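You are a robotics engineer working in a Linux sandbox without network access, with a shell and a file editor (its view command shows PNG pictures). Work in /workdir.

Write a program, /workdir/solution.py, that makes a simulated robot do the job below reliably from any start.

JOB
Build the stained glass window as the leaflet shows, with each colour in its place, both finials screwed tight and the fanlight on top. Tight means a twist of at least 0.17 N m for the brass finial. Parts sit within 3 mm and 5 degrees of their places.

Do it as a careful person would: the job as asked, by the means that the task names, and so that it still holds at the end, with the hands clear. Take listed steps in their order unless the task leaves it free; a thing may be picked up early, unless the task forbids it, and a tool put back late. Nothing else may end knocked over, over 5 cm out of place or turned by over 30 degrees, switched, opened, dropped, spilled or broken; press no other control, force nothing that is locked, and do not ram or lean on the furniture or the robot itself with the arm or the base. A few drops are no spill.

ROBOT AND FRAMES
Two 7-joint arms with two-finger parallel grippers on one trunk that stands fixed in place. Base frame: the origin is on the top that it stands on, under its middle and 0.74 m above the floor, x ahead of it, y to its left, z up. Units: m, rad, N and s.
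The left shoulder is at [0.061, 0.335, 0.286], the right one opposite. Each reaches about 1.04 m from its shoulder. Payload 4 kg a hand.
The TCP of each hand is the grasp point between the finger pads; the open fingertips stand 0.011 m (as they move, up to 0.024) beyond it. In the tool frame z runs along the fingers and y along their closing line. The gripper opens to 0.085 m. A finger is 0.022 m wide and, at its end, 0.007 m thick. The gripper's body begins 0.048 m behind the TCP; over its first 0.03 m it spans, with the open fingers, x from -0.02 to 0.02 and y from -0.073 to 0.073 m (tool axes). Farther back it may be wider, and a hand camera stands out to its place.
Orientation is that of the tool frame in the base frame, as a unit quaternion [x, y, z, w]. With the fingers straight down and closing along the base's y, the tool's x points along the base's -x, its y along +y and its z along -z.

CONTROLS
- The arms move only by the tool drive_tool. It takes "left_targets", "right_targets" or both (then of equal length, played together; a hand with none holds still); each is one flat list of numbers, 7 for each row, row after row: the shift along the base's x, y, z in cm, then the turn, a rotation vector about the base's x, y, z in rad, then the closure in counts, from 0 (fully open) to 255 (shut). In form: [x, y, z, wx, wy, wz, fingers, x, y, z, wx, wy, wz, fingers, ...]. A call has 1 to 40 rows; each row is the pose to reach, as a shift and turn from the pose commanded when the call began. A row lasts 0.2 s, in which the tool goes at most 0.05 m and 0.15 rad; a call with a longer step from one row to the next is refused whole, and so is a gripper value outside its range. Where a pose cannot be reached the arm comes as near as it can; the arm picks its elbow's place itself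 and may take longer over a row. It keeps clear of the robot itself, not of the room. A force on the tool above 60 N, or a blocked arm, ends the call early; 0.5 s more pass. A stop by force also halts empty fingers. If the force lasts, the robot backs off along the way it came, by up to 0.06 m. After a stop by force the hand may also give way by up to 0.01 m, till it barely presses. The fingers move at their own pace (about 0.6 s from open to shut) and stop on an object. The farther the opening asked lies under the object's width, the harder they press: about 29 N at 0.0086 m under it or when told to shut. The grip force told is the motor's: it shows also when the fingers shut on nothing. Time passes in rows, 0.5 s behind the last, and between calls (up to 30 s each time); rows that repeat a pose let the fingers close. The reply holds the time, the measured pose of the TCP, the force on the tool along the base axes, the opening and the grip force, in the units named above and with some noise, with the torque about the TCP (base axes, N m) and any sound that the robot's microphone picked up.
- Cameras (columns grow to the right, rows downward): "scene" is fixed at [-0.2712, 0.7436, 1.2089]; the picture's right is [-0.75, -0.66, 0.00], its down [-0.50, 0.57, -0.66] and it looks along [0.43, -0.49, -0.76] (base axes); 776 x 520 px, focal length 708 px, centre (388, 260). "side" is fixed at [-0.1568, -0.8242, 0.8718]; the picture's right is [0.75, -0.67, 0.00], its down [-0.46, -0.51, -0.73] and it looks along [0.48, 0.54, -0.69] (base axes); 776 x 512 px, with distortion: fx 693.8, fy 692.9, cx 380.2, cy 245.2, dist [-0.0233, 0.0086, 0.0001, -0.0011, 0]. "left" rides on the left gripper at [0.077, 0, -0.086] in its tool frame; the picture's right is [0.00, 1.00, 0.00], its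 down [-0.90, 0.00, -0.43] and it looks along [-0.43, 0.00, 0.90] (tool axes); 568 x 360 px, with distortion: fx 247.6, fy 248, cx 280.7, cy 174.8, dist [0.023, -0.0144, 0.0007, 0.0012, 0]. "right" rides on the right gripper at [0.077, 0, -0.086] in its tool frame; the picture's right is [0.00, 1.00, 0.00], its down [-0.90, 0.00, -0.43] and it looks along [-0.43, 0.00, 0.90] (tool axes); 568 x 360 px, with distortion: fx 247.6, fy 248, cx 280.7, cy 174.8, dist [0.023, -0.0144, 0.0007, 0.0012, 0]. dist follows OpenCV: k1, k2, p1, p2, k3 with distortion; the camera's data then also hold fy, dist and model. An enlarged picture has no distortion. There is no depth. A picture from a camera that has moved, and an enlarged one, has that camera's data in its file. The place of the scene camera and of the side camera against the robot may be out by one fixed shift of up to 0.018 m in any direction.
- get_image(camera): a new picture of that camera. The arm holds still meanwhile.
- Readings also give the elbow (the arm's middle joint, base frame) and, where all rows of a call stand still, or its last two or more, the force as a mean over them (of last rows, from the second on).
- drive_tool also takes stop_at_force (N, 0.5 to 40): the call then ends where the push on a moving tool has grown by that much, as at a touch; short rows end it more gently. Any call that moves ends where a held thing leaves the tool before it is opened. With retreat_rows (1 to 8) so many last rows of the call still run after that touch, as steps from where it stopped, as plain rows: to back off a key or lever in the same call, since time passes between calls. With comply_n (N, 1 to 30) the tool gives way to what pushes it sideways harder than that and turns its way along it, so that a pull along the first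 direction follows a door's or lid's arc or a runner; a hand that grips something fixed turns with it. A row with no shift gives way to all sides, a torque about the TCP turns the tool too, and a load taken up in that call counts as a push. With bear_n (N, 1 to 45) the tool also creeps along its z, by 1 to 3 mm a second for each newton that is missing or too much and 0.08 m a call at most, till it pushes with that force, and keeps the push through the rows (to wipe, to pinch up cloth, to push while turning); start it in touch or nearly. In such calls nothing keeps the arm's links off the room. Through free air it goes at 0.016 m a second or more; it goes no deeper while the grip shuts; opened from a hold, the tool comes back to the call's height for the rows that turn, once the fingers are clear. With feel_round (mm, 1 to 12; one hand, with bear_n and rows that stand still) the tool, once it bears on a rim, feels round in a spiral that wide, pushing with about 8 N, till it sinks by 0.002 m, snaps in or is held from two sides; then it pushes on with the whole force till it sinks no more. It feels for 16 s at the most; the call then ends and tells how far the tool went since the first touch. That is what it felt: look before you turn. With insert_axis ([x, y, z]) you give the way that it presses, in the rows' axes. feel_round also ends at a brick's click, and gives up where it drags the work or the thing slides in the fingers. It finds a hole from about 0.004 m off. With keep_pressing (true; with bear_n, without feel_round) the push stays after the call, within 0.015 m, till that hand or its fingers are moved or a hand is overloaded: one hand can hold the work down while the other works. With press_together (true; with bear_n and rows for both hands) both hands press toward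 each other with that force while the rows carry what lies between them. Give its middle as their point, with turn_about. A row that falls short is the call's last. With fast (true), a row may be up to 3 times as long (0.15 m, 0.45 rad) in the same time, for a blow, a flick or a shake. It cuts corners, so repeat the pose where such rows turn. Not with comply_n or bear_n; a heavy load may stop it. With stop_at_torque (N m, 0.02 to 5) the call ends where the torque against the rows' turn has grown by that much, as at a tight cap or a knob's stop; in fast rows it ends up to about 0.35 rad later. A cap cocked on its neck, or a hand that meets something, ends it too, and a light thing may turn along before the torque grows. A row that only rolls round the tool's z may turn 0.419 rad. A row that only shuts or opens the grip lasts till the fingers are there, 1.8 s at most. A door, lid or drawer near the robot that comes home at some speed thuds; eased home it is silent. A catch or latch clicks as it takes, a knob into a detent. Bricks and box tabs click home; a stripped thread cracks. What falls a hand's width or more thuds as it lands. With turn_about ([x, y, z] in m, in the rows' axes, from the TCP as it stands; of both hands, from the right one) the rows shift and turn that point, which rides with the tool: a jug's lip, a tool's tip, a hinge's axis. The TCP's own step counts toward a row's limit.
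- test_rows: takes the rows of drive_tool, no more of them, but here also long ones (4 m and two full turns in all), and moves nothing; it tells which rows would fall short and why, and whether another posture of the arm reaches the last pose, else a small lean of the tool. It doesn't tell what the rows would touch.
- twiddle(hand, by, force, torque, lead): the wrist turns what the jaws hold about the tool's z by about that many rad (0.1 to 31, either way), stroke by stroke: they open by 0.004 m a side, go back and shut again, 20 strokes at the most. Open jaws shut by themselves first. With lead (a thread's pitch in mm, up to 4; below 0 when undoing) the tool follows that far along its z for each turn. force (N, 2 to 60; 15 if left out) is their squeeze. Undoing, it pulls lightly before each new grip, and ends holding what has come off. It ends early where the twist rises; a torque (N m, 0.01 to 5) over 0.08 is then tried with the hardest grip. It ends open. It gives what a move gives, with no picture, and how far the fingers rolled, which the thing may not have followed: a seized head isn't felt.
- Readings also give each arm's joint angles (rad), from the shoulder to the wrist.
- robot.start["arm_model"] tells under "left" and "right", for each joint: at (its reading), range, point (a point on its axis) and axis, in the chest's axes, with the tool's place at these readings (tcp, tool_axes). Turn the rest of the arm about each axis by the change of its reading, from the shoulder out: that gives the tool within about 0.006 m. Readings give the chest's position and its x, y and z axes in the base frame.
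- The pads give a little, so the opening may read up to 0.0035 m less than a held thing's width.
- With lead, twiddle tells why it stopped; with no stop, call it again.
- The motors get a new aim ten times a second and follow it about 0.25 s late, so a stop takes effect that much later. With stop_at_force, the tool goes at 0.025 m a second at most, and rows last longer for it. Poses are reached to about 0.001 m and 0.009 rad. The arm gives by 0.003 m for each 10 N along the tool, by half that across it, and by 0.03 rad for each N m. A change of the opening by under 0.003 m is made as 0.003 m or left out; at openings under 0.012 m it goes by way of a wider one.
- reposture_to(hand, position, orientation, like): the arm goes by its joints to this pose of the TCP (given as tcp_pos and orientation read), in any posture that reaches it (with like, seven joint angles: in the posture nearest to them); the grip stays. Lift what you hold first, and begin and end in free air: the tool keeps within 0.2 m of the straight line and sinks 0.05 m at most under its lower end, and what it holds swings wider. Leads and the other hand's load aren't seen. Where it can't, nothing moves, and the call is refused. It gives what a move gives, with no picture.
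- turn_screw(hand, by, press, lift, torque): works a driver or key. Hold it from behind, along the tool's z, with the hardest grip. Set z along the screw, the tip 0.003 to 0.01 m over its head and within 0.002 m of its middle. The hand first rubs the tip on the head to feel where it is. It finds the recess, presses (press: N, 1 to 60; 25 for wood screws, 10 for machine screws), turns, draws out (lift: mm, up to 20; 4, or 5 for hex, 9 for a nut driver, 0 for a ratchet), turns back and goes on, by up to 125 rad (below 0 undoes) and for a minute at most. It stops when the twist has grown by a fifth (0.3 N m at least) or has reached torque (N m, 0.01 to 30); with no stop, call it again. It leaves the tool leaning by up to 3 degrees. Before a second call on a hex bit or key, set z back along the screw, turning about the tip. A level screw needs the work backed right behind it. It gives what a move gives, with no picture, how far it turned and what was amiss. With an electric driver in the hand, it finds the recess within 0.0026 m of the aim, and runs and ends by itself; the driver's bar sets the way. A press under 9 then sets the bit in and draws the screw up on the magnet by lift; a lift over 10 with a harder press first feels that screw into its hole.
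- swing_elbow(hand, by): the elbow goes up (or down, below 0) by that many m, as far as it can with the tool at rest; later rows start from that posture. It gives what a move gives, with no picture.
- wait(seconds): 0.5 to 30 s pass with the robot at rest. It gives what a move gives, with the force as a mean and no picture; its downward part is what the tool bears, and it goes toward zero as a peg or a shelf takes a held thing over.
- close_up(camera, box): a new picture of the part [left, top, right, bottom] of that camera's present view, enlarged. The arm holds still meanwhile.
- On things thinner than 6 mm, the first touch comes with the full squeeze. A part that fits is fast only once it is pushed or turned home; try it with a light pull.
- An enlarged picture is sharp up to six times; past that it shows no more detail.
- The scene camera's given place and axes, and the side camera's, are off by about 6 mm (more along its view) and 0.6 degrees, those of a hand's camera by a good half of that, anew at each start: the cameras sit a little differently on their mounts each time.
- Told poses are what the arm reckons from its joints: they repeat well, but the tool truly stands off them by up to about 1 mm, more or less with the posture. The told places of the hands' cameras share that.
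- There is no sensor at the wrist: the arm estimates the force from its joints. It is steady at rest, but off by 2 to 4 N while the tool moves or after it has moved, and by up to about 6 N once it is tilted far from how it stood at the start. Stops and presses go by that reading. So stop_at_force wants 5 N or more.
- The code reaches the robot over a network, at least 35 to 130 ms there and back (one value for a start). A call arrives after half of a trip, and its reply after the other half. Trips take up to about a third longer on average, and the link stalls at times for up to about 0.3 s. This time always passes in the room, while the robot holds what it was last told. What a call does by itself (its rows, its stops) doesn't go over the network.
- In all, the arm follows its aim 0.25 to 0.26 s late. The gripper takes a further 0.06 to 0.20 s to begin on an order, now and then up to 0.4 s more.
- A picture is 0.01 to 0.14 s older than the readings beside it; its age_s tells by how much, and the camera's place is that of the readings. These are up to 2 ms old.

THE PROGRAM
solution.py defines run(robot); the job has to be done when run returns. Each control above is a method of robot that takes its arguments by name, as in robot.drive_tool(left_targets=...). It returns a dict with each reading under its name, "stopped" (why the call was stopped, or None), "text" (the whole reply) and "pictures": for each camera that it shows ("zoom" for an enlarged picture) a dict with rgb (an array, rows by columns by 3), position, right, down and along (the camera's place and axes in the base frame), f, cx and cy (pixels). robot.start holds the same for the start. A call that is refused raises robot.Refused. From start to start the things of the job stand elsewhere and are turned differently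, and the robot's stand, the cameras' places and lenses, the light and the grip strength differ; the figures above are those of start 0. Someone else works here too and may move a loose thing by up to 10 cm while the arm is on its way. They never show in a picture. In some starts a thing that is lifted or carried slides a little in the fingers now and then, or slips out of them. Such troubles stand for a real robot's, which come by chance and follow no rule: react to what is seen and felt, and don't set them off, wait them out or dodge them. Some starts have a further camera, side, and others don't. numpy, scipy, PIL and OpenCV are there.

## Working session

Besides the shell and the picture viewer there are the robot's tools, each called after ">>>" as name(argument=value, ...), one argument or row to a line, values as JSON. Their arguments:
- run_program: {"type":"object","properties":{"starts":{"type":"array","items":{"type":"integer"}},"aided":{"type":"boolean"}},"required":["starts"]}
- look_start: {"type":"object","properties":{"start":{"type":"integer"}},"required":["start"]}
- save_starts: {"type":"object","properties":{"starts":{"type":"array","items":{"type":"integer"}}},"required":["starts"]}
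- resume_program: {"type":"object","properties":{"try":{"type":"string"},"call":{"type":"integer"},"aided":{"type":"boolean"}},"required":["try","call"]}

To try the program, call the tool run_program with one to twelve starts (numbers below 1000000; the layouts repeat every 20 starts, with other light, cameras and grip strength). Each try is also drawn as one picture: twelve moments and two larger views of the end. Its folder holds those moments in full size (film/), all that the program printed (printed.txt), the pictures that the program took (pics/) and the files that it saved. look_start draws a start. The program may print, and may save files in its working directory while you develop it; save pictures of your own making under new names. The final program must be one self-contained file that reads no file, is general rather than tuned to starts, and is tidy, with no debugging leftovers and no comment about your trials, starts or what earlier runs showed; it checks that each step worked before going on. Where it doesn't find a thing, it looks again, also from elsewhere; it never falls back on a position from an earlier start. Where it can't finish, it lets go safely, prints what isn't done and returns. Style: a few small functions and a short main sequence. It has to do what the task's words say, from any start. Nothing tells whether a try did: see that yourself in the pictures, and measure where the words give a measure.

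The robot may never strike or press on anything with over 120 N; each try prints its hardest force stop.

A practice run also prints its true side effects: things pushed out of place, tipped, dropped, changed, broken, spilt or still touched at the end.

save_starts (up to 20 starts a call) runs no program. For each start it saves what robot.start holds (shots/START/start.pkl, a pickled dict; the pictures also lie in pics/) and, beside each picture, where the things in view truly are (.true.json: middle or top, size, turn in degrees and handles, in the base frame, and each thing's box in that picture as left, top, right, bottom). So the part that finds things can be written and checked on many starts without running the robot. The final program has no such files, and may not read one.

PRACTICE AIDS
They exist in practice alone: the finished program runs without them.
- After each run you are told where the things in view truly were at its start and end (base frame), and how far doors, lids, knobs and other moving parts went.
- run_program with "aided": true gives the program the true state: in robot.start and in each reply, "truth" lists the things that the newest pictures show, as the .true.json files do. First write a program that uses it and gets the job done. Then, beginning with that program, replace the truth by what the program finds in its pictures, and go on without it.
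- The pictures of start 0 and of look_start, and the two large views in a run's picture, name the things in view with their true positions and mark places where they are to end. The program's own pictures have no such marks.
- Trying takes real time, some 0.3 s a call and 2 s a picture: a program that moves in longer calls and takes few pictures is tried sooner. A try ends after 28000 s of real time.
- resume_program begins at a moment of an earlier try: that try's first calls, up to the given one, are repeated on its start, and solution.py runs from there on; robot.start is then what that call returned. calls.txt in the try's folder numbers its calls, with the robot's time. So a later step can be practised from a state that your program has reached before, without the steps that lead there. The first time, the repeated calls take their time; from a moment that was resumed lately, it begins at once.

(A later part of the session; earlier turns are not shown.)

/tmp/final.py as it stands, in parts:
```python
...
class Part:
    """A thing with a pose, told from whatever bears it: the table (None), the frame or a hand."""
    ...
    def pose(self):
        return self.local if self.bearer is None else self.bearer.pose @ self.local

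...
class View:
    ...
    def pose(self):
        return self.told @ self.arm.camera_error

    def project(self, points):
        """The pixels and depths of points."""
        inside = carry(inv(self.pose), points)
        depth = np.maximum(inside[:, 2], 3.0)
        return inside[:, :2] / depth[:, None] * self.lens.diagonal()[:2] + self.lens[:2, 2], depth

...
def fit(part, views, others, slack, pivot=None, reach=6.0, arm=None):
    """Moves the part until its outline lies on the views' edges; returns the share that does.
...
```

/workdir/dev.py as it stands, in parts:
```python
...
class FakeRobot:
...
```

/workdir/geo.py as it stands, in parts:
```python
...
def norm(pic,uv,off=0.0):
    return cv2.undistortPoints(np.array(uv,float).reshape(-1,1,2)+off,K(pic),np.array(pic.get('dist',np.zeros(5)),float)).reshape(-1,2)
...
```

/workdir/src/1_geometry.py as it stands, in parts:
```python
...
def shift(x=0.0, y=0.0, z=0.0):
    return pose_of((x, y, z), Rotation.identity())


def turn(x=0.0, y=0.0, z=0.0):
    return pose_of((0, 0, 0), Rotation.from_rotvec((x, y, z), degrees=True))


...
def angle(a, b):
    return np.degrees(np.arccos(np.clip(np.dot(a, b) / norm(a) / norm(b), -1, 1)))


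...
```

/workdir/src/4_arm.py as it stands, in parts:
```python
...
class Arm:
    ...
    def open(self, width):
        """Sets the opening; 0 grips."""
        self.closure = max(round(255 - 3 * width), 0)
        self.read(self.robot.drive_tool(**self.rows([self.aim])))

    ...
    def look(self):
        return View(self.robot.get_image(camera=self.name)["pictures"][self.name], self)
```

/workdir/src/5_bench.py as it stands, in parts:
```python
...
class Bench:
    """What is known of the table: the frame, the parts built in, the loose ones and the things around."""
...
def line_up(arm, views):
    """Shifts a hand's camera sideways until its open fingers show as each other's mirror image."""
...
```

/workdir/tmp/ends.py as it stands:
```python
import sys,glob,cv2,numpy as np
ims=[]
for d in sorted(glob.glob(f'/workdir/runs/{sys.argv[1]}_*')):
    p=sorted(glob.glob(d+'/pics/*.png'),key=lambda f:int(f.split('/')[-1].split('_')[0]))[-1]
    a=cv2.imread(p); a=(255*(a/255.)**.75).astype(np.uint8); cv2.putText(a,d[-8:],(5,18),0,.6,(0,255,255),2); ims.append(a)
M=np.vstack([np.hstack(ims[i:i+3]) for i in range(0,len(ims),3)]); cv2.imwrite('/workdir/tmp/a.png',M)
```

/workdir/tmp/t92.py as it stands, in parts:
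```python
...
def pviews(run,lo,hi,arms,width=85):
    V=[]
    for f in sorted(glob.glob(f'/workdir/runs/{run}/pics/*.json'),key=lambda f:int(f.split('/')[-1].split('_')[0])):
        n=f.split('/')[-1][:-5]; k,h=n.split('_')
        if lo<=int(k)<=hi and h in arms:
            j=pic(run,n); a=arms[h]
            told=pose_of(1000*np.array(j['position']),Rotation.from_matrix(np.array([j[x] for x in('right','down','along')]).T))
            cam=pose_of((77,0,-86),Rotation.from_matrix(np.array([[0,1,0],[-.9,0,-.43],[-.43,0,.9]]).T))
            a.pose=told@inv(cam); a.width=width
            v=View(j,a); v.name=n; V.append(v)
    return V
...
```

View /workdir/tmp/a.png

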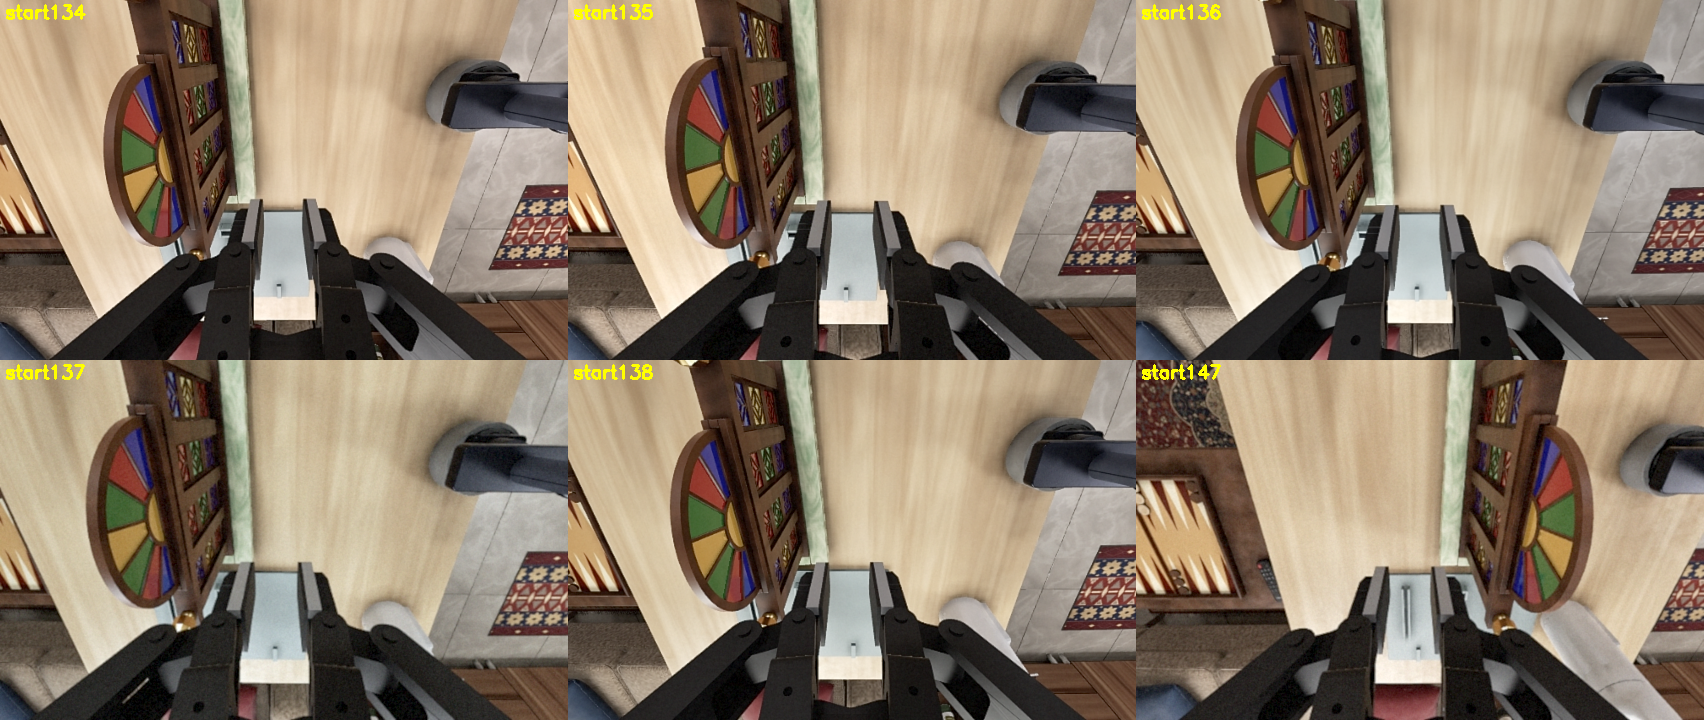

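View /workdir/runs/047_start147/film.png

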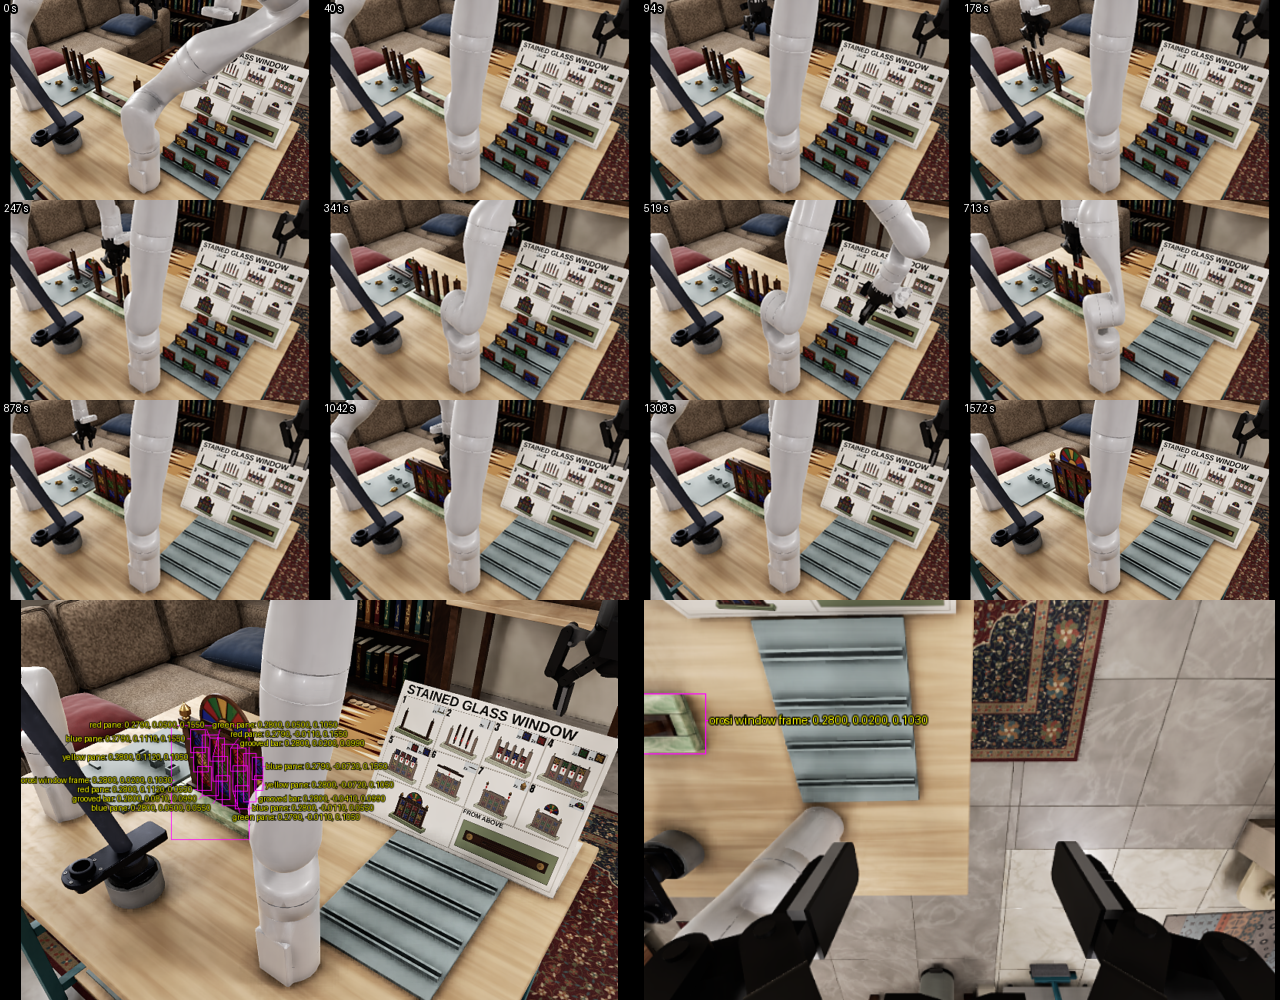

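>>> run_program(
  starts=[139,140,141,142,143,153],
)

```text
start 139: the program ran to its end; ended at 1711 s after 1071 calls; force stops 0; side effects: none; picture: runs/048_start139/film.png
truly, at the start (base frame, m): orosi window frame middle [0.38, 0.02, 0.103], turned -90.0 degrees; grooved bar middle [0.39, 0.37, 0.102], turned -90.0 degrees; grooved bar middle [0.39, 0.31, 0.102], turned -90.0 degrees; grooved bar middle [0.39, 0.25, 0.102], turned -90.0 degrees; red pane middle [0.418, -0.422, 0.033], turned -90.0 degrees; blue pane middle [0.418, -0.502, 0.033], turned -90.0 degrees; blue pane middle [0.493, -0.502, 0.033], turned -90.0 degrees; red pane middle [0.493, -0.342, 0.033], turned -90.0 degrees; yellow pane middle [0.343, -0.342, 0.033], turned -90.0 degrees; green pane middle [0.267, -0.422, 0.033], turned -90.0 degrees; green pane middle [0.343, -0.422, 0.033], turned -90.0 degrees; yellow pane middle [0.493, -0.422, 0.033], turned -90.0 degrees; blue pane middle [0.418, -0.342, 0.033], turned -90.0 degrees; red pane middle [0.267, -0.342, 0.033], turned -90.0 degrees; red pane middle [0.343, -0.502, 0.033], turned -90.0 degrees; blue pane middle [0.267, -0.502, 0.033], turned -90.0 degrees
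truly, at the end (base frame, m): orosi window frame middle [0.38, 0.02, 0.103], turned -90.0 degrees; grooved bar middle [0.38, 0.081, 0.099], turned -90.0 degrees; grooved bar middle [0.38, 0.02, 0.099], turned -90.0 degrees; grooved bar middle [0.38, -0.041, 0.099], turned -90.0 degrees; red pane middle [0.379, -0.01, 0.155], turned -90.0 degrees; blue pane middle [0.38, 0.112, 0.155], turned -90.0 degrees; blue pane middle [0.38, -0.011, 0.055], turned -90.0 degrees; red pane middle [0.38, 0.112, 0.055], turned -90.0 degrees; yellow pane middle [0.379, -0.072, 0.105], turned -90.0 degrees; green pane middle [0.38, 0.051, 0.105], turned -90.0 degrees; green pane middle [0.38, -0.01, 0.105], turned -90.0 degrees; yellow pane middle [0.379, 0.112, 0.105], turned -90.0 degrees; blue pane middle [0.379, -0.071, 0.155], turned -90.0 degrees; red pane middle [0.38, 0.05, 0.155], turned -90.0 degrees; red pane middle [0.379, -0.072, 0.055], turned -90.0 degrees; blue pane middle [0.379, 0.051, 0.055], turned -90.0 degrees
the finial is not where it was
The window is built.

start 140: the program ran to its end; ended at 1488 s after 912 calls; force stops 0; side effects: none; picture: runs/048_start140/film.png
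truly, at the start (base frame, m): orosi window frame middle [0.391, 0.028, 0.103], turned -90.0 degrees; grooved bar middle [0.39, 0.37, 0.102], turned -90.0 degrees; grooved bar middle [0.39, 0.31, 0.102], turned -90.0 degrees; grooved bar middle [0.39, 0.25, 0.102], turned -90.0 degrees; red pane middle [0.405, -0.42, 0.033], turned -90.0 degrees; blue pane middle [0.405, -0.5, 0.033], turned -90.0 degrees; blue pane middle [0.48, -0.5, 0.033], turned -90.0 degrees; red pane middle [0.48, -0.34, 0.033], turned -90.0 degrees; yellow pane middle [0.33, -0.34, 0.033], turned -90.0 degrees; green pane middle [0.255, -0.42, 0.033], turned -90.0 degrees; green pane middle [0.33, -0.42, 0.033], turned -90.0 degrees; yellow pane middle [0.48, -0.42, 0.033], turned -90.0 degrees; blue pane middle [0.405, -0.34, 0.033], turned -90.0 degrees; red pane middle [0.255, -0.34, 0.033], turned -90.0 degrees; red pane middle [0.33, -0.5, 0.033], turned -90.0 degrees; blue pane middle [0.254, -0.5, 0.033], turned -90.0 degrees
truly, at the end (base frame, m): orosi window frame middle [0.391, 0.028, 0.103], turned -90.0 degrees; grooved bar middle [0.391, 0.089, 0.099], turned -90.0 degrees; grooved bar middle [0.391, 0.028, 0.099], turned -90.0 degrees; grooved bar middle [0.391, -0.033, 0.099], turned -90.0 degrees; red pane middle [0.392, 0.12, 0.055], turned -90.0 degrees; blue pane middle [0.392, -0.064, 0.155], turned -90.0 degrees; blue pane middle [0.392, 0.058, 0.055], turned -90.0 degrees; red pane middle [0.391, -0.003, 0.155], turned -90.0 degrees; yellow pane middle [0.392, -0.064, 0.105], turned -90.0 degrees; green pane middle [0.391, 0.058, 0.105], turned -90.0 degrees; green pane middle [0.391, -0.003, 0.105], turned -90.0 degrees; yellow pane middle [0.392, 0.119,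 0.105], turned -90.0 degrees; blue pane middle [0.392, 0.119, 0.155], turned -90.0 degrees; red pane middle [0.391, 0.058, 0.155], turned -90.0 degrees; red pane middle [0.391, -0.063, 0.055], turned -90.0 degrees; blue pane middle [0.391, -0.003, 0.055], turned -90.0 degrees
The window is built.

start 141: the program ran to its end; ended at 2111 s after 1441 calls; force stops 0; side effects: none; picture: runs/048_start141/film.png
truly, at the start (base frame, m): orosi window frame middle [0.38, -0.03, 0.103], turned -90.0 degrees; grooved bar middle [0.39, 0.32, 0.102], turned -90.0 degrees; grooved bar middle [0.39, 0.26, 0.102], turned -90.0 degrees; grooved bar middle [0.39, 0.2, 0.102], turned -90.0 degrees; red pane middle [0.405, -0.47, 0.033], turned -90.0 degrees; blue pane middle [0.405, -0.55, 0.033], turned -90.0 degrees; blue pane middle [0.48, -0.55, 0.033], turned -90.0 degrees; red pane middle [0.48, -0.39, 0.033], turned -90.0 degrees; yellow pane middle [0.33, -0.39, 0.033], turned -90.0 degrees; green pane middle [0.255, -0.47, 0.033], turned -90.0 degrees; green pane middle [0.33, -0.47, 0.033], turned -90.0 degrees; yellow pane middle [0.48, -0.47, 0.033], turned -90.0 degrees; blue pane middle [0.405, -0.39, 0.033], turned -90.0 degrees; red pane middle [0.255, -0.39, 0.033], turned -90.0 degrees; red pane middle [0.33, -0.55, 0.033], turned -90.0 degrees; blue pane middle [0.255, -0.55, 0.033], turned -90.0 degrees
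truly, at the end (base frame, m): orosi window frame middle [0.38, -0.03, 0.103], turned -90.0 degrees; grooved bar middle [0.38, -0.03, 0.099], turned -90.0 degrees; grooved bar middle [0.38, 0.031, 0.099], turned -90.0 degrees; grooved bar middle [0.38, -0.091, 0.099], turned -90.0 degrees; red pane middle [0.379, -0.06, 0.155], turned -90.0 degrees; blue pane middle [0.38, -0.06, 0.055], turned -90.0 degrees; blue pane middle [0.38, -0.121, 0.155], turned -90.0 degrees; red pane middle [0.379, -0.121, 0.055], turned -90.0 degrees; yellow pane middle [0.38, -0.121, 0.105], turned -90.0 degrees; green pane middle [0.38, -0.061, 0.105], turned -90.0 degrees; green pane middle [0.379, 0.001, 0.105], turned -90.0 degrees; yellow pane middle [0.379, 0.062, 0.105], turned -90.0 degrees; blue pane middle [0.38, 0.062, 0.155], turned -90.0 degrees; red pane middle [0.38, 0.0, 0.155], turned -90.0 degrees; red pane middle [0.379, 0.062, 0.055], turned -90.0 degrees; blue pane middle [0.379, 0.001, 0.055], turned -90.0 degrees
the red pane slipped out of the fingers
the blue pane is not where it was
the finial slipped out of the fingers
The window is built.

start 142: the program ran to its end; ended at 2011 s after 1348 calls; force stops 0; side effects: none; picture: runs/048_start142/film.png
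truly, at the start (base frame, m): orosi window frame middle [0.393, 0.028, 0.103], turned -93.0 degrees; grooved bar middle [0.39, 0.37, 0.102], turned -90.0 degrees; grooved bar middle [0.39, 0.31, 0.102], turned -90.0 degrees; grooved bar middle [0.39, 0.25, 0.102], turned -90.0 degrees; red pane middle [0.405, -0.42, 0.033], turned -90.0 degrees; blue pane middle [0.405, -0.5, 0.033], turned -90.0 degrees; blue pane middle [0.48, -0.5, 0.033], turned -90.0 degrees; red pane middle [0.48, -0.34, 0.033], turned -90.0 degrees; yellow pane middle [0.33, -0.34, 0.033], turned -90.0 degrees; green pane middle [0.255, -0.42, 0.033], turned -90.0 degrees; green pane middle [0.33, -0.42, 0.033], turned -90.0 degrees; yellow pane middle [0.48, -0.42, 0.033], turned -90.0 degrees; blue pane middle [0.405, -0.34, 0.033], turned -90.0 degrees; red pane middle [0.255, -0.34, 0.033], turned -90.0 degrees; red pane middle [0.33, -0.5, 0.033], turned -90.0 degrees; blue pane middle [0.255, -0.5, 0.033], turned -90.0 degrees
truly, at the end (base frame, m): orosi window frame middle [0.393, 0.028, 0.103], turned -93.0 degrees; grooved bar middle [0.393, 0.028, 0.099], turned -93.0 degrees; grooved bar middle [0.396, 0.089, 0.099], turned -93.0 degrees; grooved bar middle [0.39, -0.032, 0.099], turned -93.0 degrees; red pane middle [0.398, 0.12, 0.055], turned -93.0 degrees; blue pane middle [0.391, -0.002, 0.055], turned -93.0 degrees; blue pane middle [0.389, -0.063, 0.155], turned -93.0 degrees; red pane middle [0.392, -0.002, 0.155], turned -93.0 degrees; yellow pane middle [0.388, -0.063, 0.105], turned -93.0 degrees; green pane middle [0.395, 0.058, 0.105], turned -93.0 degrees; green pane middle [0.392, -0.002, 0.105], turned -93.0 degrees; yellow pane middle [0.398, 0.12, 0.105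], turned -92.0 degrees; blue pane middle [0.397, 0.119, 0.155], turned -93.0 degrees; red pane middle [0.395, 0.058, 0.155], turned -93.0 degrees; red pane middle [0.389, -0.063, 0.055], turned -93.0 degrees; blue pane middle [0.394, 0.059, 0.055], turned -93.0 degrees
the red pane slipped out of the fingers
the blue pane is not where it was
the finial slipped out of the fingers
the fingers missed the finial
The window is built.

start 143: the program ran to its end; ended at 1382 s after 877 calls; force stops 0; side effects: none; picture: runs/048_start143/film.png
truly, at the start (base frame, m): orosi window frame middle [0.38, 0.02, 0.103], turned -90.0 degrees; grooved bar middle [0.39, 0.37, 0.102], turned -90.0 degrees; grooved bar middle [0.39, 0.31, 0.102], turned -90.0 degrees; grooved bar middle [0.39, 0.25, 0.102], turned -90.0 degrees; red pane middle [0.405, -0.42, 0.033], turned -90.0 degrees; blue pane middle [0.405, -0.5, 0.033], turned -90.0 degrees; blue pane middle [0.48, -0.5, 0.033], turned -90.0 degrees; red pane middle [0.48, -0.34, 0.033], turned -90.0 degrees; yellow pane middle [0.33, -0.34, 0.033], turned -90.0 degrees; green pane middle [0.255, -0.42, 0.033], turned -90.0 degrees; green pane middle [0.33, -0.42, 0.033], turned -90.0 degrees; yellow pane middle [0.48, -0.42, 0.033], turned -90.0 degrees; blue pane middle [0.405, -0.34, 0.033], turned -90.0 degrees; red pane middle [0.255, -0.34, 0.033], turned -90.0 degrees; red pane middle [0.33, -0.5, 0.033], turned -90.0 degrees; blue pane middle [0.254, -0.5, 0.033], turned -90.0 degrees
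truly, at the end (base frame, m): orosi window frame middle [0.38, 0.02, 0.103], turned -90.0 degrees; grooved bar middle [0.38, -0.041, 0.099], turned -90.0 degrees; grooved bar middle [0.38, 0.081, 0.099], turned -90.0 degrees; grooved bar middle [0.38, 0.02, 0.099], turned -90.0 degrees; red pane middle [0.38, -0.011, 0.155], turned -90.0 degrees; blue pane middle [0.38, 0.05, 0.055], turned -90.0 degrees; blue pane middle [0.379, -0.072, 0.155], turned -90.0 degrees; red pane middle [0.38, 0.112, 0.055], turned -90.0 degrees; yellow pane middle [0.379, -0.072, 0.105], turned -90.0 degrees; green pane middle [0.38, 0.05, 0.105], turned -90.0 degrees; green pane middle [0.38, -0.011, 0.105], turned -90.0 degrees; yellow pane middle [0.38, 0.111, 0.105], turned -90.0 degrees; blue pane middle [0.379, 0.111, 0.155], turned -90.0 degrees; red pane middle [0.379, 0.05, 0.155], turned -90.0 degrees; red pane middle [0.38, -0.071, 0.055], turned -90.0 degrees; blue pane middle [0.38, -0.011, 0.055], turned -90.0 degrees
The window is built.

start 153: the program ran to its end; ended at 1813 s after 1259 calls; force stops 0; side effects: none; picture: runs/048_start153/film.png
truly, at the start (base frame, m): orosi window frame middle [0.33, 0.02, 0.103], turned -90.0 degrees; grooved bar middle [0.34, 0.37, 0.102], turned -90.0 degrees; grooved bar middle [0.34, 0.31, 0.102], turned -90.0 degrees; grooved bar middle [0.34, 0.25, 0.102], turned -90.0 degrees; red pane middle [0.355, -0.42, 0.033], turned -90.0 degrees; blue pane middle [0.355, -0.5, 0.033], turned -90.0 degrees; blue pane middle [0.43, -0.5, 0.033], turned -90.0 degrees; red pane middle [0.43, -0.34, 0.033], turned -90.0 degrees; yellow pane middle [0.28, -0.34, 0.033], turned -90.0 degrees; green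 pane middle [0.205, -0.42, 0.033], turned -90.0 degrees; green pane middle [0.28, -0.42, 0.033], turned -90.0 degrees; yellow pane middle [0.43, -0.42, 0.033], turned -90.0 degrees; blue pane middle [0.355, -0.34, 0.033], turned -90.0 degrees; red pane middle [0.205, -0.34, 0.033], turned -90.0 degrees; red pane middle [0.28, -0.5, 0.033], turned -90.0 degrees; blue pane middle [0.205, -0.5, 0.033], turned -90.0 degrees
truly, at the end (base frame, m): orosi window frame middle [0.33, 0.02, 0.103], turned -90.0 degrees; grooved bar middle [0.33, 0.02, 0.099], turned -90.0 degrees; grooved bar middle [0.33, 0.081, 0.099], turned -90.0 degrees; grooved bar middle [0.33, -0.041, 0.099], turned -90.0 degrees; red pane middle [0.33, 0.111, 0.055], turned -89.0 degrees; blue pane middle [0.33, 0.05, 0.055], turned -90.0 degrees; blue pane middle [0.33, -0.011, 0.055], turned -90.0 degrees; red pane middle [0.33, -0.011, 0.155], turned -90.0 degrees; yellow pane middle [0.33, 0.112, 0.105], turned -91.0 degrees; green pane middle [0.33, 0.05, 0.105], turned -89.0 degrees; green pane middle [0.33, -0.011, 0.105], turned -90.0 degrees; yellow pane middle [0.329, -0.072, 0.105], turned -91.0 degrees; blue pane middle [0.329, -0.072, 0.155], turned -91.0 degrees; red pane middle [0.33, 0.05, 0.155], turned 91.0 degrees; red pane middle [0.33, -0.072, 0.055], turned -90.0 degrees; blue pane middle [0.329, 0.111, 0.155], turned -90.0 degrees
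the finial is not where it was
the fanlight slipped out of the fingers
The window is built.
```

```bash
cd /workdir && cmp solution.py old/final_v13.py && cmp solution.py runs/048_start153/solution.py && cmp solution.py runs/047_start134/solution.py && echo "same file" ; for d in runs/048_*; do echo $d $(cat $d/printed.txt | tr '\n' ';') twiddles $(grep -c twiddle $d/calls.txt); done; ./py tmp/ends.py 048; python3 - <<'E'
import cv2,glob,numpy as np
ims=[]
for d in sorted(glob.glob('/workdir/runs/04[78]_*')):
    a=cv2.imread(sorted(glob.glob(d+'/film/*.png'))[-1]); a=(255*(a/255.)**.75).astype(np.uint8)
    cv2.putText(a,d[-8:],(5,18),0,.6,(0,255,255),2); ims.append(a)
cv2.imwrite('/workdir/tmp/b.png',np.vstack([np.hstack(ims[i:i+3]) for i in range(0,12,3)]))
E
grep -n -i -E "open\(\"|pickle|truth|debug|TODO|start [0-9]|trial" solution.py
```

```text
same file
runs/048_start139 the finial is not where it was;The window is built.; twiddles 8
runs/048_start140 The window is built.; twiddles 8
runs/048_start141 the red pane slipped out of the fingers;the blue pane is not where it was;the finial slipped out of the fingers;The window is built.; twiddles 8
runs/048_start142 the red pane slipped out of the fingers;the blue pane is not where it was;the finial slipped out of the fingers;the fingers missed the finial;The window is built.; twiddles 8
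runs/048_start143 The window is built.; twiddles 8
runs/048_start153 the finial is not where it was;the fanlight slipped out of the fingers;The window is built.; twiddles 8
```

View /workdir/tmp/a.png

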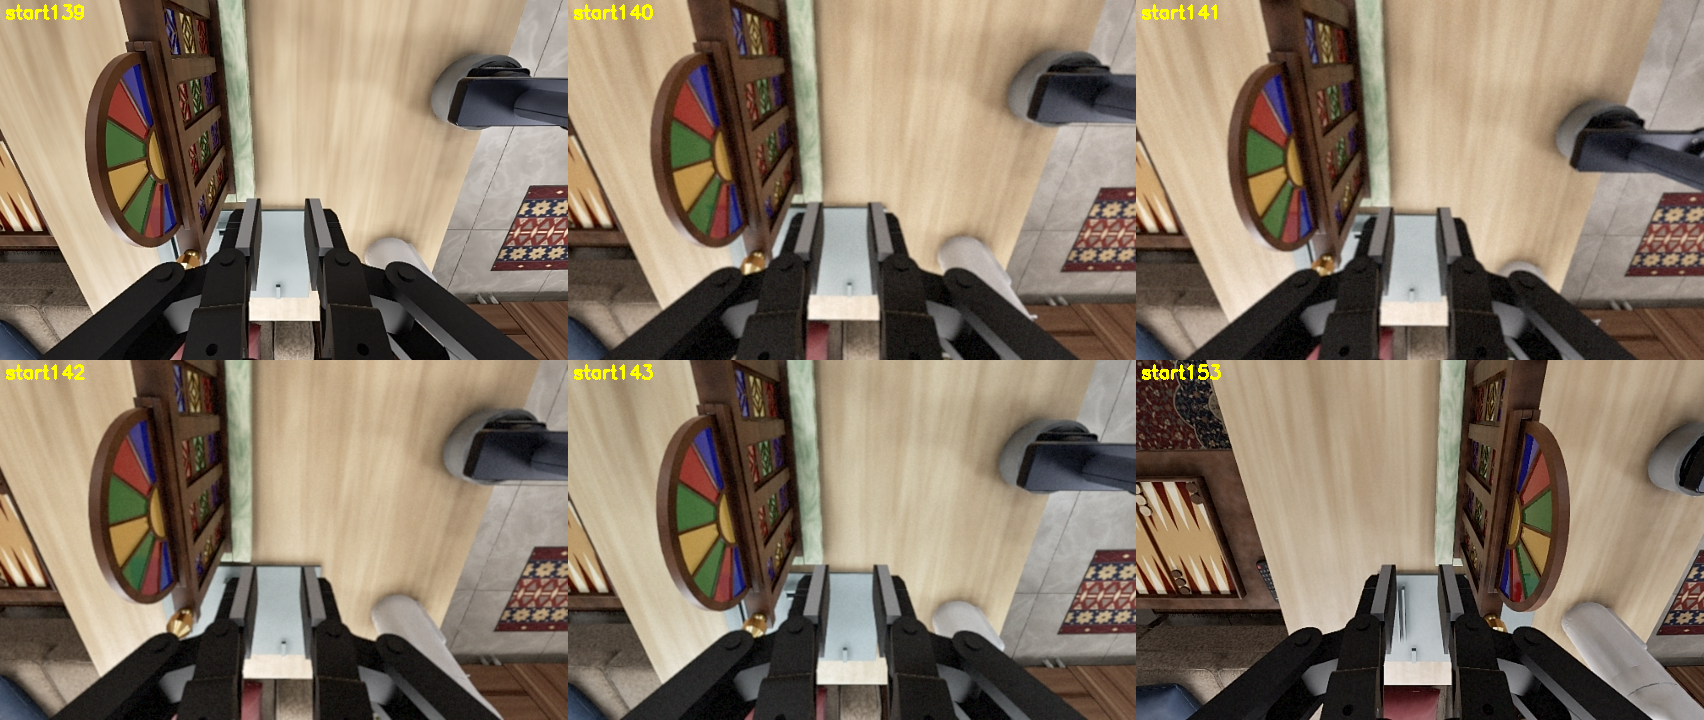

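View /workdir/tmp/b.png

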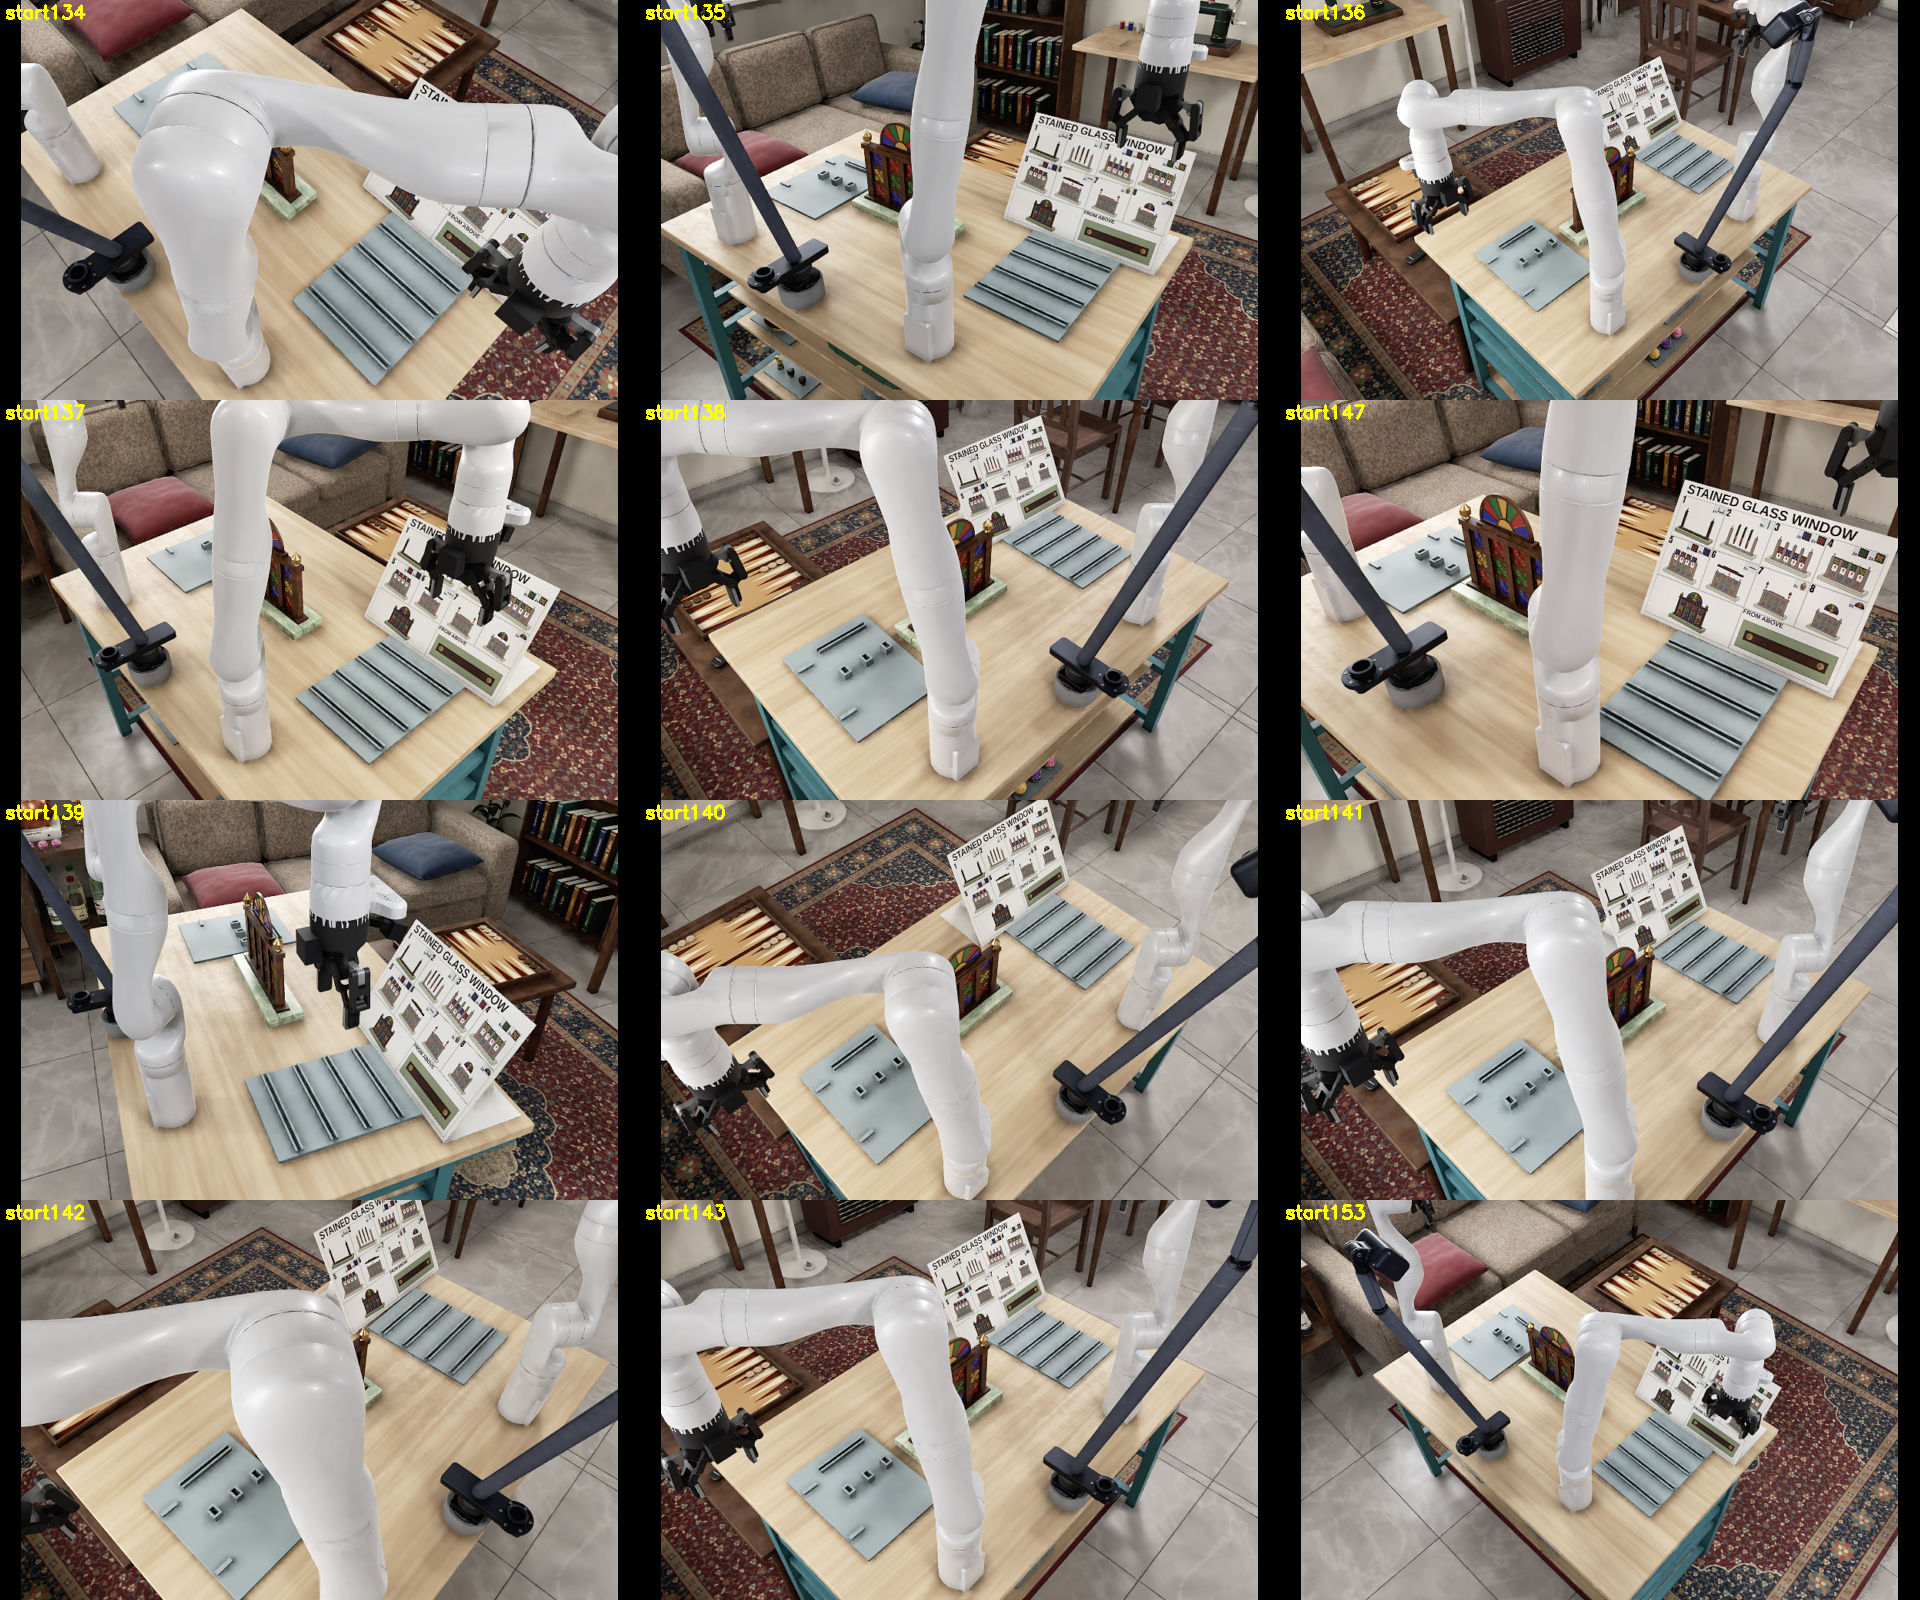

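```bash
cd /workdir && cat > tmp/t95.py <<'E'
import sys; sys.path.insert(0,'/workdir/tmp')
from t92 import *
F={134:(380,20,0),135:(380,20,0),136:(380,20,0),137:(380,20,0),138:(393,26,3),147:(280,20,0),139:(380,20,0),140:(391,28,0),141:(380,-30,0),142:(393,28,-3),143:(380,20,0),153:(330,20,0)}
ims=[]
for d in sorted(glob.glob('/workdir/runs/04[78]_*')):
    run=d.split('/')[-1]; n=int(run[-3:]); b=Bench(FakeRobot()); A={a.name:a for a in b.arms}
    N=sorted(int(f.split('/')[-1].split('_')[0]) for f in glob.glob(d+'/pics/*.json'))
    v=pviews(run,N[-1],N[-1],A,22)[0]
    b.frame.local=shift(*F[n][:2])@turn(z=F[n][2]); P=b.open_places
    qf=fit(b.frame,[v],P,(3,3,3,0.02,0.02,1),reach=6)
    s=Part('fanlight',P[-1].local,b.frame); q=fit(s,[v],[b.frame]+P[:-1],(0.5,2,3,3,6,0.3),pivot=(0,0,0),reach=6)
    print(n,'frame q %.2f fanlight q %.2f'%(qf,q),'off mm',(inv(b.frame.pose)[:3,:3]@(s.middle-P[-1].middle)).round(1),'tilt %.1f'%angle(s.pose[:3,2],(0,0,1)),'camera aside %.0f'%(v.pose[0,3]-F[n][0]))
    if n in (135,147,153):
        V=[u for u in pviews(run,N[-16],N[-1],A,40) if u.pose[2,3]>330]
        c=P[16].middle
        u=min(V[-4:],key=lambda u:norm(u.project(np.array([c]))[0][0]-(284,120)))
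        a=(255*(u.rgb[:,:,::-1]/255.)**.75).astype(np.uint8); cv2.putText(a,f'{n} {u.name}',(5,18),0,.6,(0,255,255),2)
        cv2.circle(a,tuple(int(x) for x in u.project(np.array([c]))[0][0]),28,(255,0,255),1); ims.append(a)
cv2.imwrite('/workdir/tmp/a.png',np.hstack(ims))
E
./py tmp/t95.py
```

```text
134 frame q 0.93 fanlight q 0.83 off mm [ 0.3  4.1 -5.5] tilt 0.8 camera aside -98
135 frame q 0.93 fanlight q 0.83 off mm [ 0.8 -1.1  1. ] tilt 0.7 camera aside -98
136 frame q 0.91 fanlight q 0.82 off mm [ 1.4  4.2 -1.6] tilt 2.4 camera aside -100
137 frame q 0.87 fanlight q 0.86 off mm [ 0.5 -1.1  0.7] tilt 0.4 camera aside -99
138 frame q 0.88 fanlight q 0.80 off mm [-0.1  4.7 -3.7] tilt 1.3 camera aside -98
147 frame q 0.78 fanlight q 0.17 off mm [-3.1 14.3 -6.1] tilt 7.3 camera aside 99
139 frame q 0.90 fanlight q 0.83 off mm [-0.2 -3.   5.7] tilt 1.4 camera aside -101
140 frame q 0.88 fanlight q 0.84 off mm [ 0.7 -1.4  4. ] tilt 0.6 camera aside -99
141 frame q 0.90 fanlight q 0.80 off mm [ 0.9 -1.1 -0.5] tilt 1.0 camera aside -100
142 frame q 0.95 fanlight q 0.84 off mm [ 1.1 -0.9  2.8] tilt 1.0 camera aside -98
143 frame q 0.89 fanlight q 0.84 off mm [-0.5 -2.2  4.2] tilt 1.0 camera aside -100
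153 frame q 0.96 fanlight q 0.95 off mm [0.1 1.7 1.5] tilt 0.3 camera aside 80
```

View /workdir/tmp/a.png

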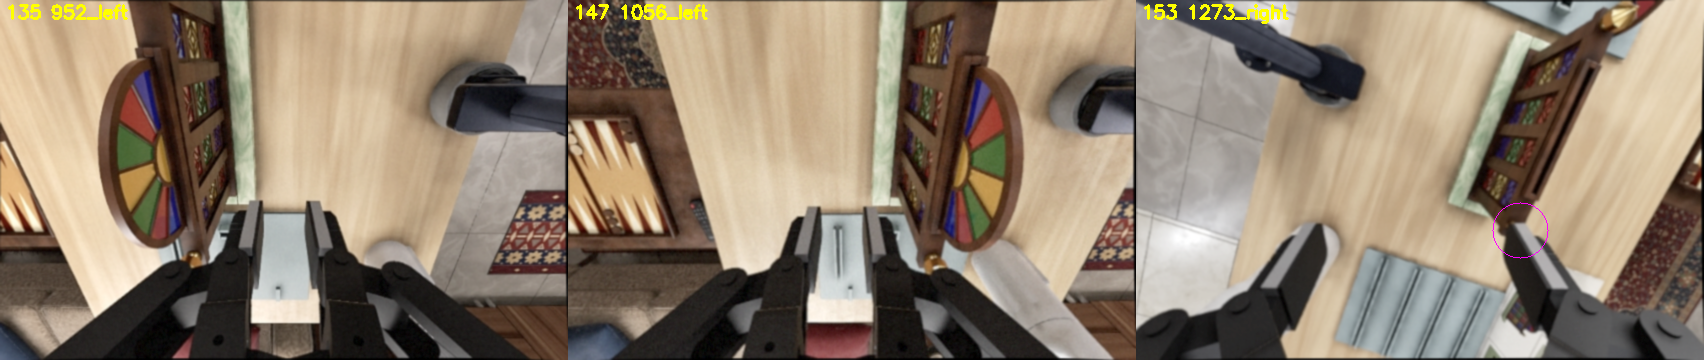

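```bash
cd /workdir && cat > tmp/t96.py <<'E'
import sys; sys.path.insert(0,'/workdir/tmp')
from t92 import *
F={134:(380,20,0),135:(380,20,0),136:(380,20,0),137:(380,20,0),138:(393.5,26,3),147:(280,20,0),139:(380,20,0),140:(391,28,0),141:(380,-30,0),142:(393,28,-3),143:(380,20,0),153:(330,20,0)}
ims=[]
for d in sorted(glob.glob('/workdir/runs/04[78]_*')):
    run=d.split('/')[-1]; n=int(run[-3:]); b=Bench(FakeRobot()); A={a.name:a for a in b.arms}
    N=sorted({int(f.split('/')[-1].split('_')[0]) for f in glob.glob(d+'/pics/*.json')})[1:]
    V=pviews(run,N[0],N[27],A); b.frame.local=shift(*F[n][:2])@turn(z=F[n][2]); P=b.open_places
    for arm in b.arms:
        own=[v for v in V if v.arm is arm]
        for reach in (9,5,4):
            line_up(arm,own); fit(b.frame,own,[],(5,5,.1,.02,.02,2),reach=reach,arm=arm)
    # the check pictures are the ones taken right after each run of twiddles, and the last one
    calls=[l.split()[-1] for l in open(d+'/calls.txt')]; k=0; after=[]; seen=False
    for c in calls:
        if c=='twiddle': seen=True
        if c=='get_image':
            if seen: after.append(N[k]); seen=False
            k+=1
    out=[]
    for num,place,w in ((after[0],P[16],40),(after[1],P[17],40),(N[-1],P[18],22)):
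        v=pviews(run,num,num,A,w)[0]; known=P[:P.index(place)]
        fit(b.frame,[v],known+[place],(1.5,0.3,0.2,0.02,0.02,0.2),reach=4)
        s=Part(place.kind,place.local,b.frame)
        q=fit(s,[v],[b.frame]+known,(0.5,0.5,3,1,1,0.3) if place.kind=='finial' else (0.5,1,3,1,4,0.3),reach=4)
        out.append('%s q%.2f off %s tilt %.1f'%(place.kind[:3],q,(inv(b.frame.pose)[:3,:3]@(s.middle-place.middle)).round(1),angle(s.pose[:3,2],(0,0,1))))
        if n in (135,147,153):
            a=(255*(v.rgb[:,:,::-1]/255.)**.75).astype(np.uint8); cv2.putText(a,f'{n} {v.name}',(5,18),0,.6,(0,255,255),2); ims.append(a)
    print(n,' | '.join(out),flush=True)
cv2.imwrite('/workdir/tmp/a.png',np.vstack([np.hstack(ims[i:i+3]) for i in (0,3,6)]))
E
time ./py tmp/t96.py
```

```text
134 fin q0.72 off [-0.1  0.2  0.6] tilt 0.2 | fin q0.79 off [-0.3  0.3  1. ] tilt 0.2 | fan q0.84 off [0.2 0.4 1.7] tilt 0.2
135 fin q0.85 off [-0.1  0.  -0.8] tilt 0.1 | fin q0.82 off [-0.1  0.1 -0.7] tilt 0.1 | fan q0.84 off [0.  0.7 0.7] tilt 0.4
136 fin q0.81 off [-0.2  0.3 -0.1] tilt 0.2 | fin q0.76 off [-0.3  0.5  0.4] tilt 0.3 | fan q0.82 off [0.2 0.2 1.1] tilt 0.5
137 fin q0.77 off [ 0.2 -0.3 -0.6] tilt 0.2 | fin q0.88 off [-0.   0.1  0.1] tilt 0.0 | fan q0.86 off [0.3 0.2 0.9] tilt 0.5
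138 fin q0.68 off [-0.   0.1  0.3] tilt 0.1 | fin q0.86 off [-0.1  0.1  0.4] tilt 0.1 | fan q0.79 off [-0.1  0.5  0.9] tilt 0.4
147 fin q0.86 off [ 0.3 -0.4  0.7] tilt 0.0 | fin q0.77 off [ 0.2  0.1 -1.3] tilt 0.3 | fan q0.92 off [0.1 0.5 0.6] tilt 0.4
139 fin q0.72 off [ 0.1 -0.1 -0.5] tilt 0.0 | fin q0.86 off [-0.1  0.1 -0.2] tilt 0.2 | fan q0.82 off [ 0.4 -0.7  1.6] tilt 0.7
140 fin q0.62 off [ 0.1 -0.2  0.4] tilt 0.1 | fin q0.79 off [-0.1  0.2  1. ] tilt 0.1 | fan q0.84 off [ 0.3 -0.5  1.3] tilt 0.2
141 fin q0.83 off [ 0.2 -0.3 -1.6] tilt 0.0 | fin q0.83 off [ 0.3 -0.3 -0.6] tilt 0.1 | fan q0.78 off [ 0.4 -1.2  1.1] tilt 0.8
142 fin q0.79 off [ 0.3 -0.3  0.6] tilt 0.1 | fin q0.86 off [-0.   0.   0.2] tilt 0.2 | fan q0.84 off [ 0.4 -0.7  1.7] tilt 0.5
143 fin q0.79 off [ 0.  -0.1 -1. ] tilt 0.1 | fin q0.81 off [-0.3  0.3  0. ] tilt 0.1 | fan q0.84 off [-0.1  0.2  0.8] tilt 0.6
153 fin q0.60 off [-0.1  0.1 -0.7] tilt 0.1 | fin q0.86 off [-0.4  0.6  1.6] tilt 0.1 | fan q0.95 off [0.4 1.1 0.2] tilt 0.6
real	0m57.066s
user	0m56.905s
sys	0m0.895s
```

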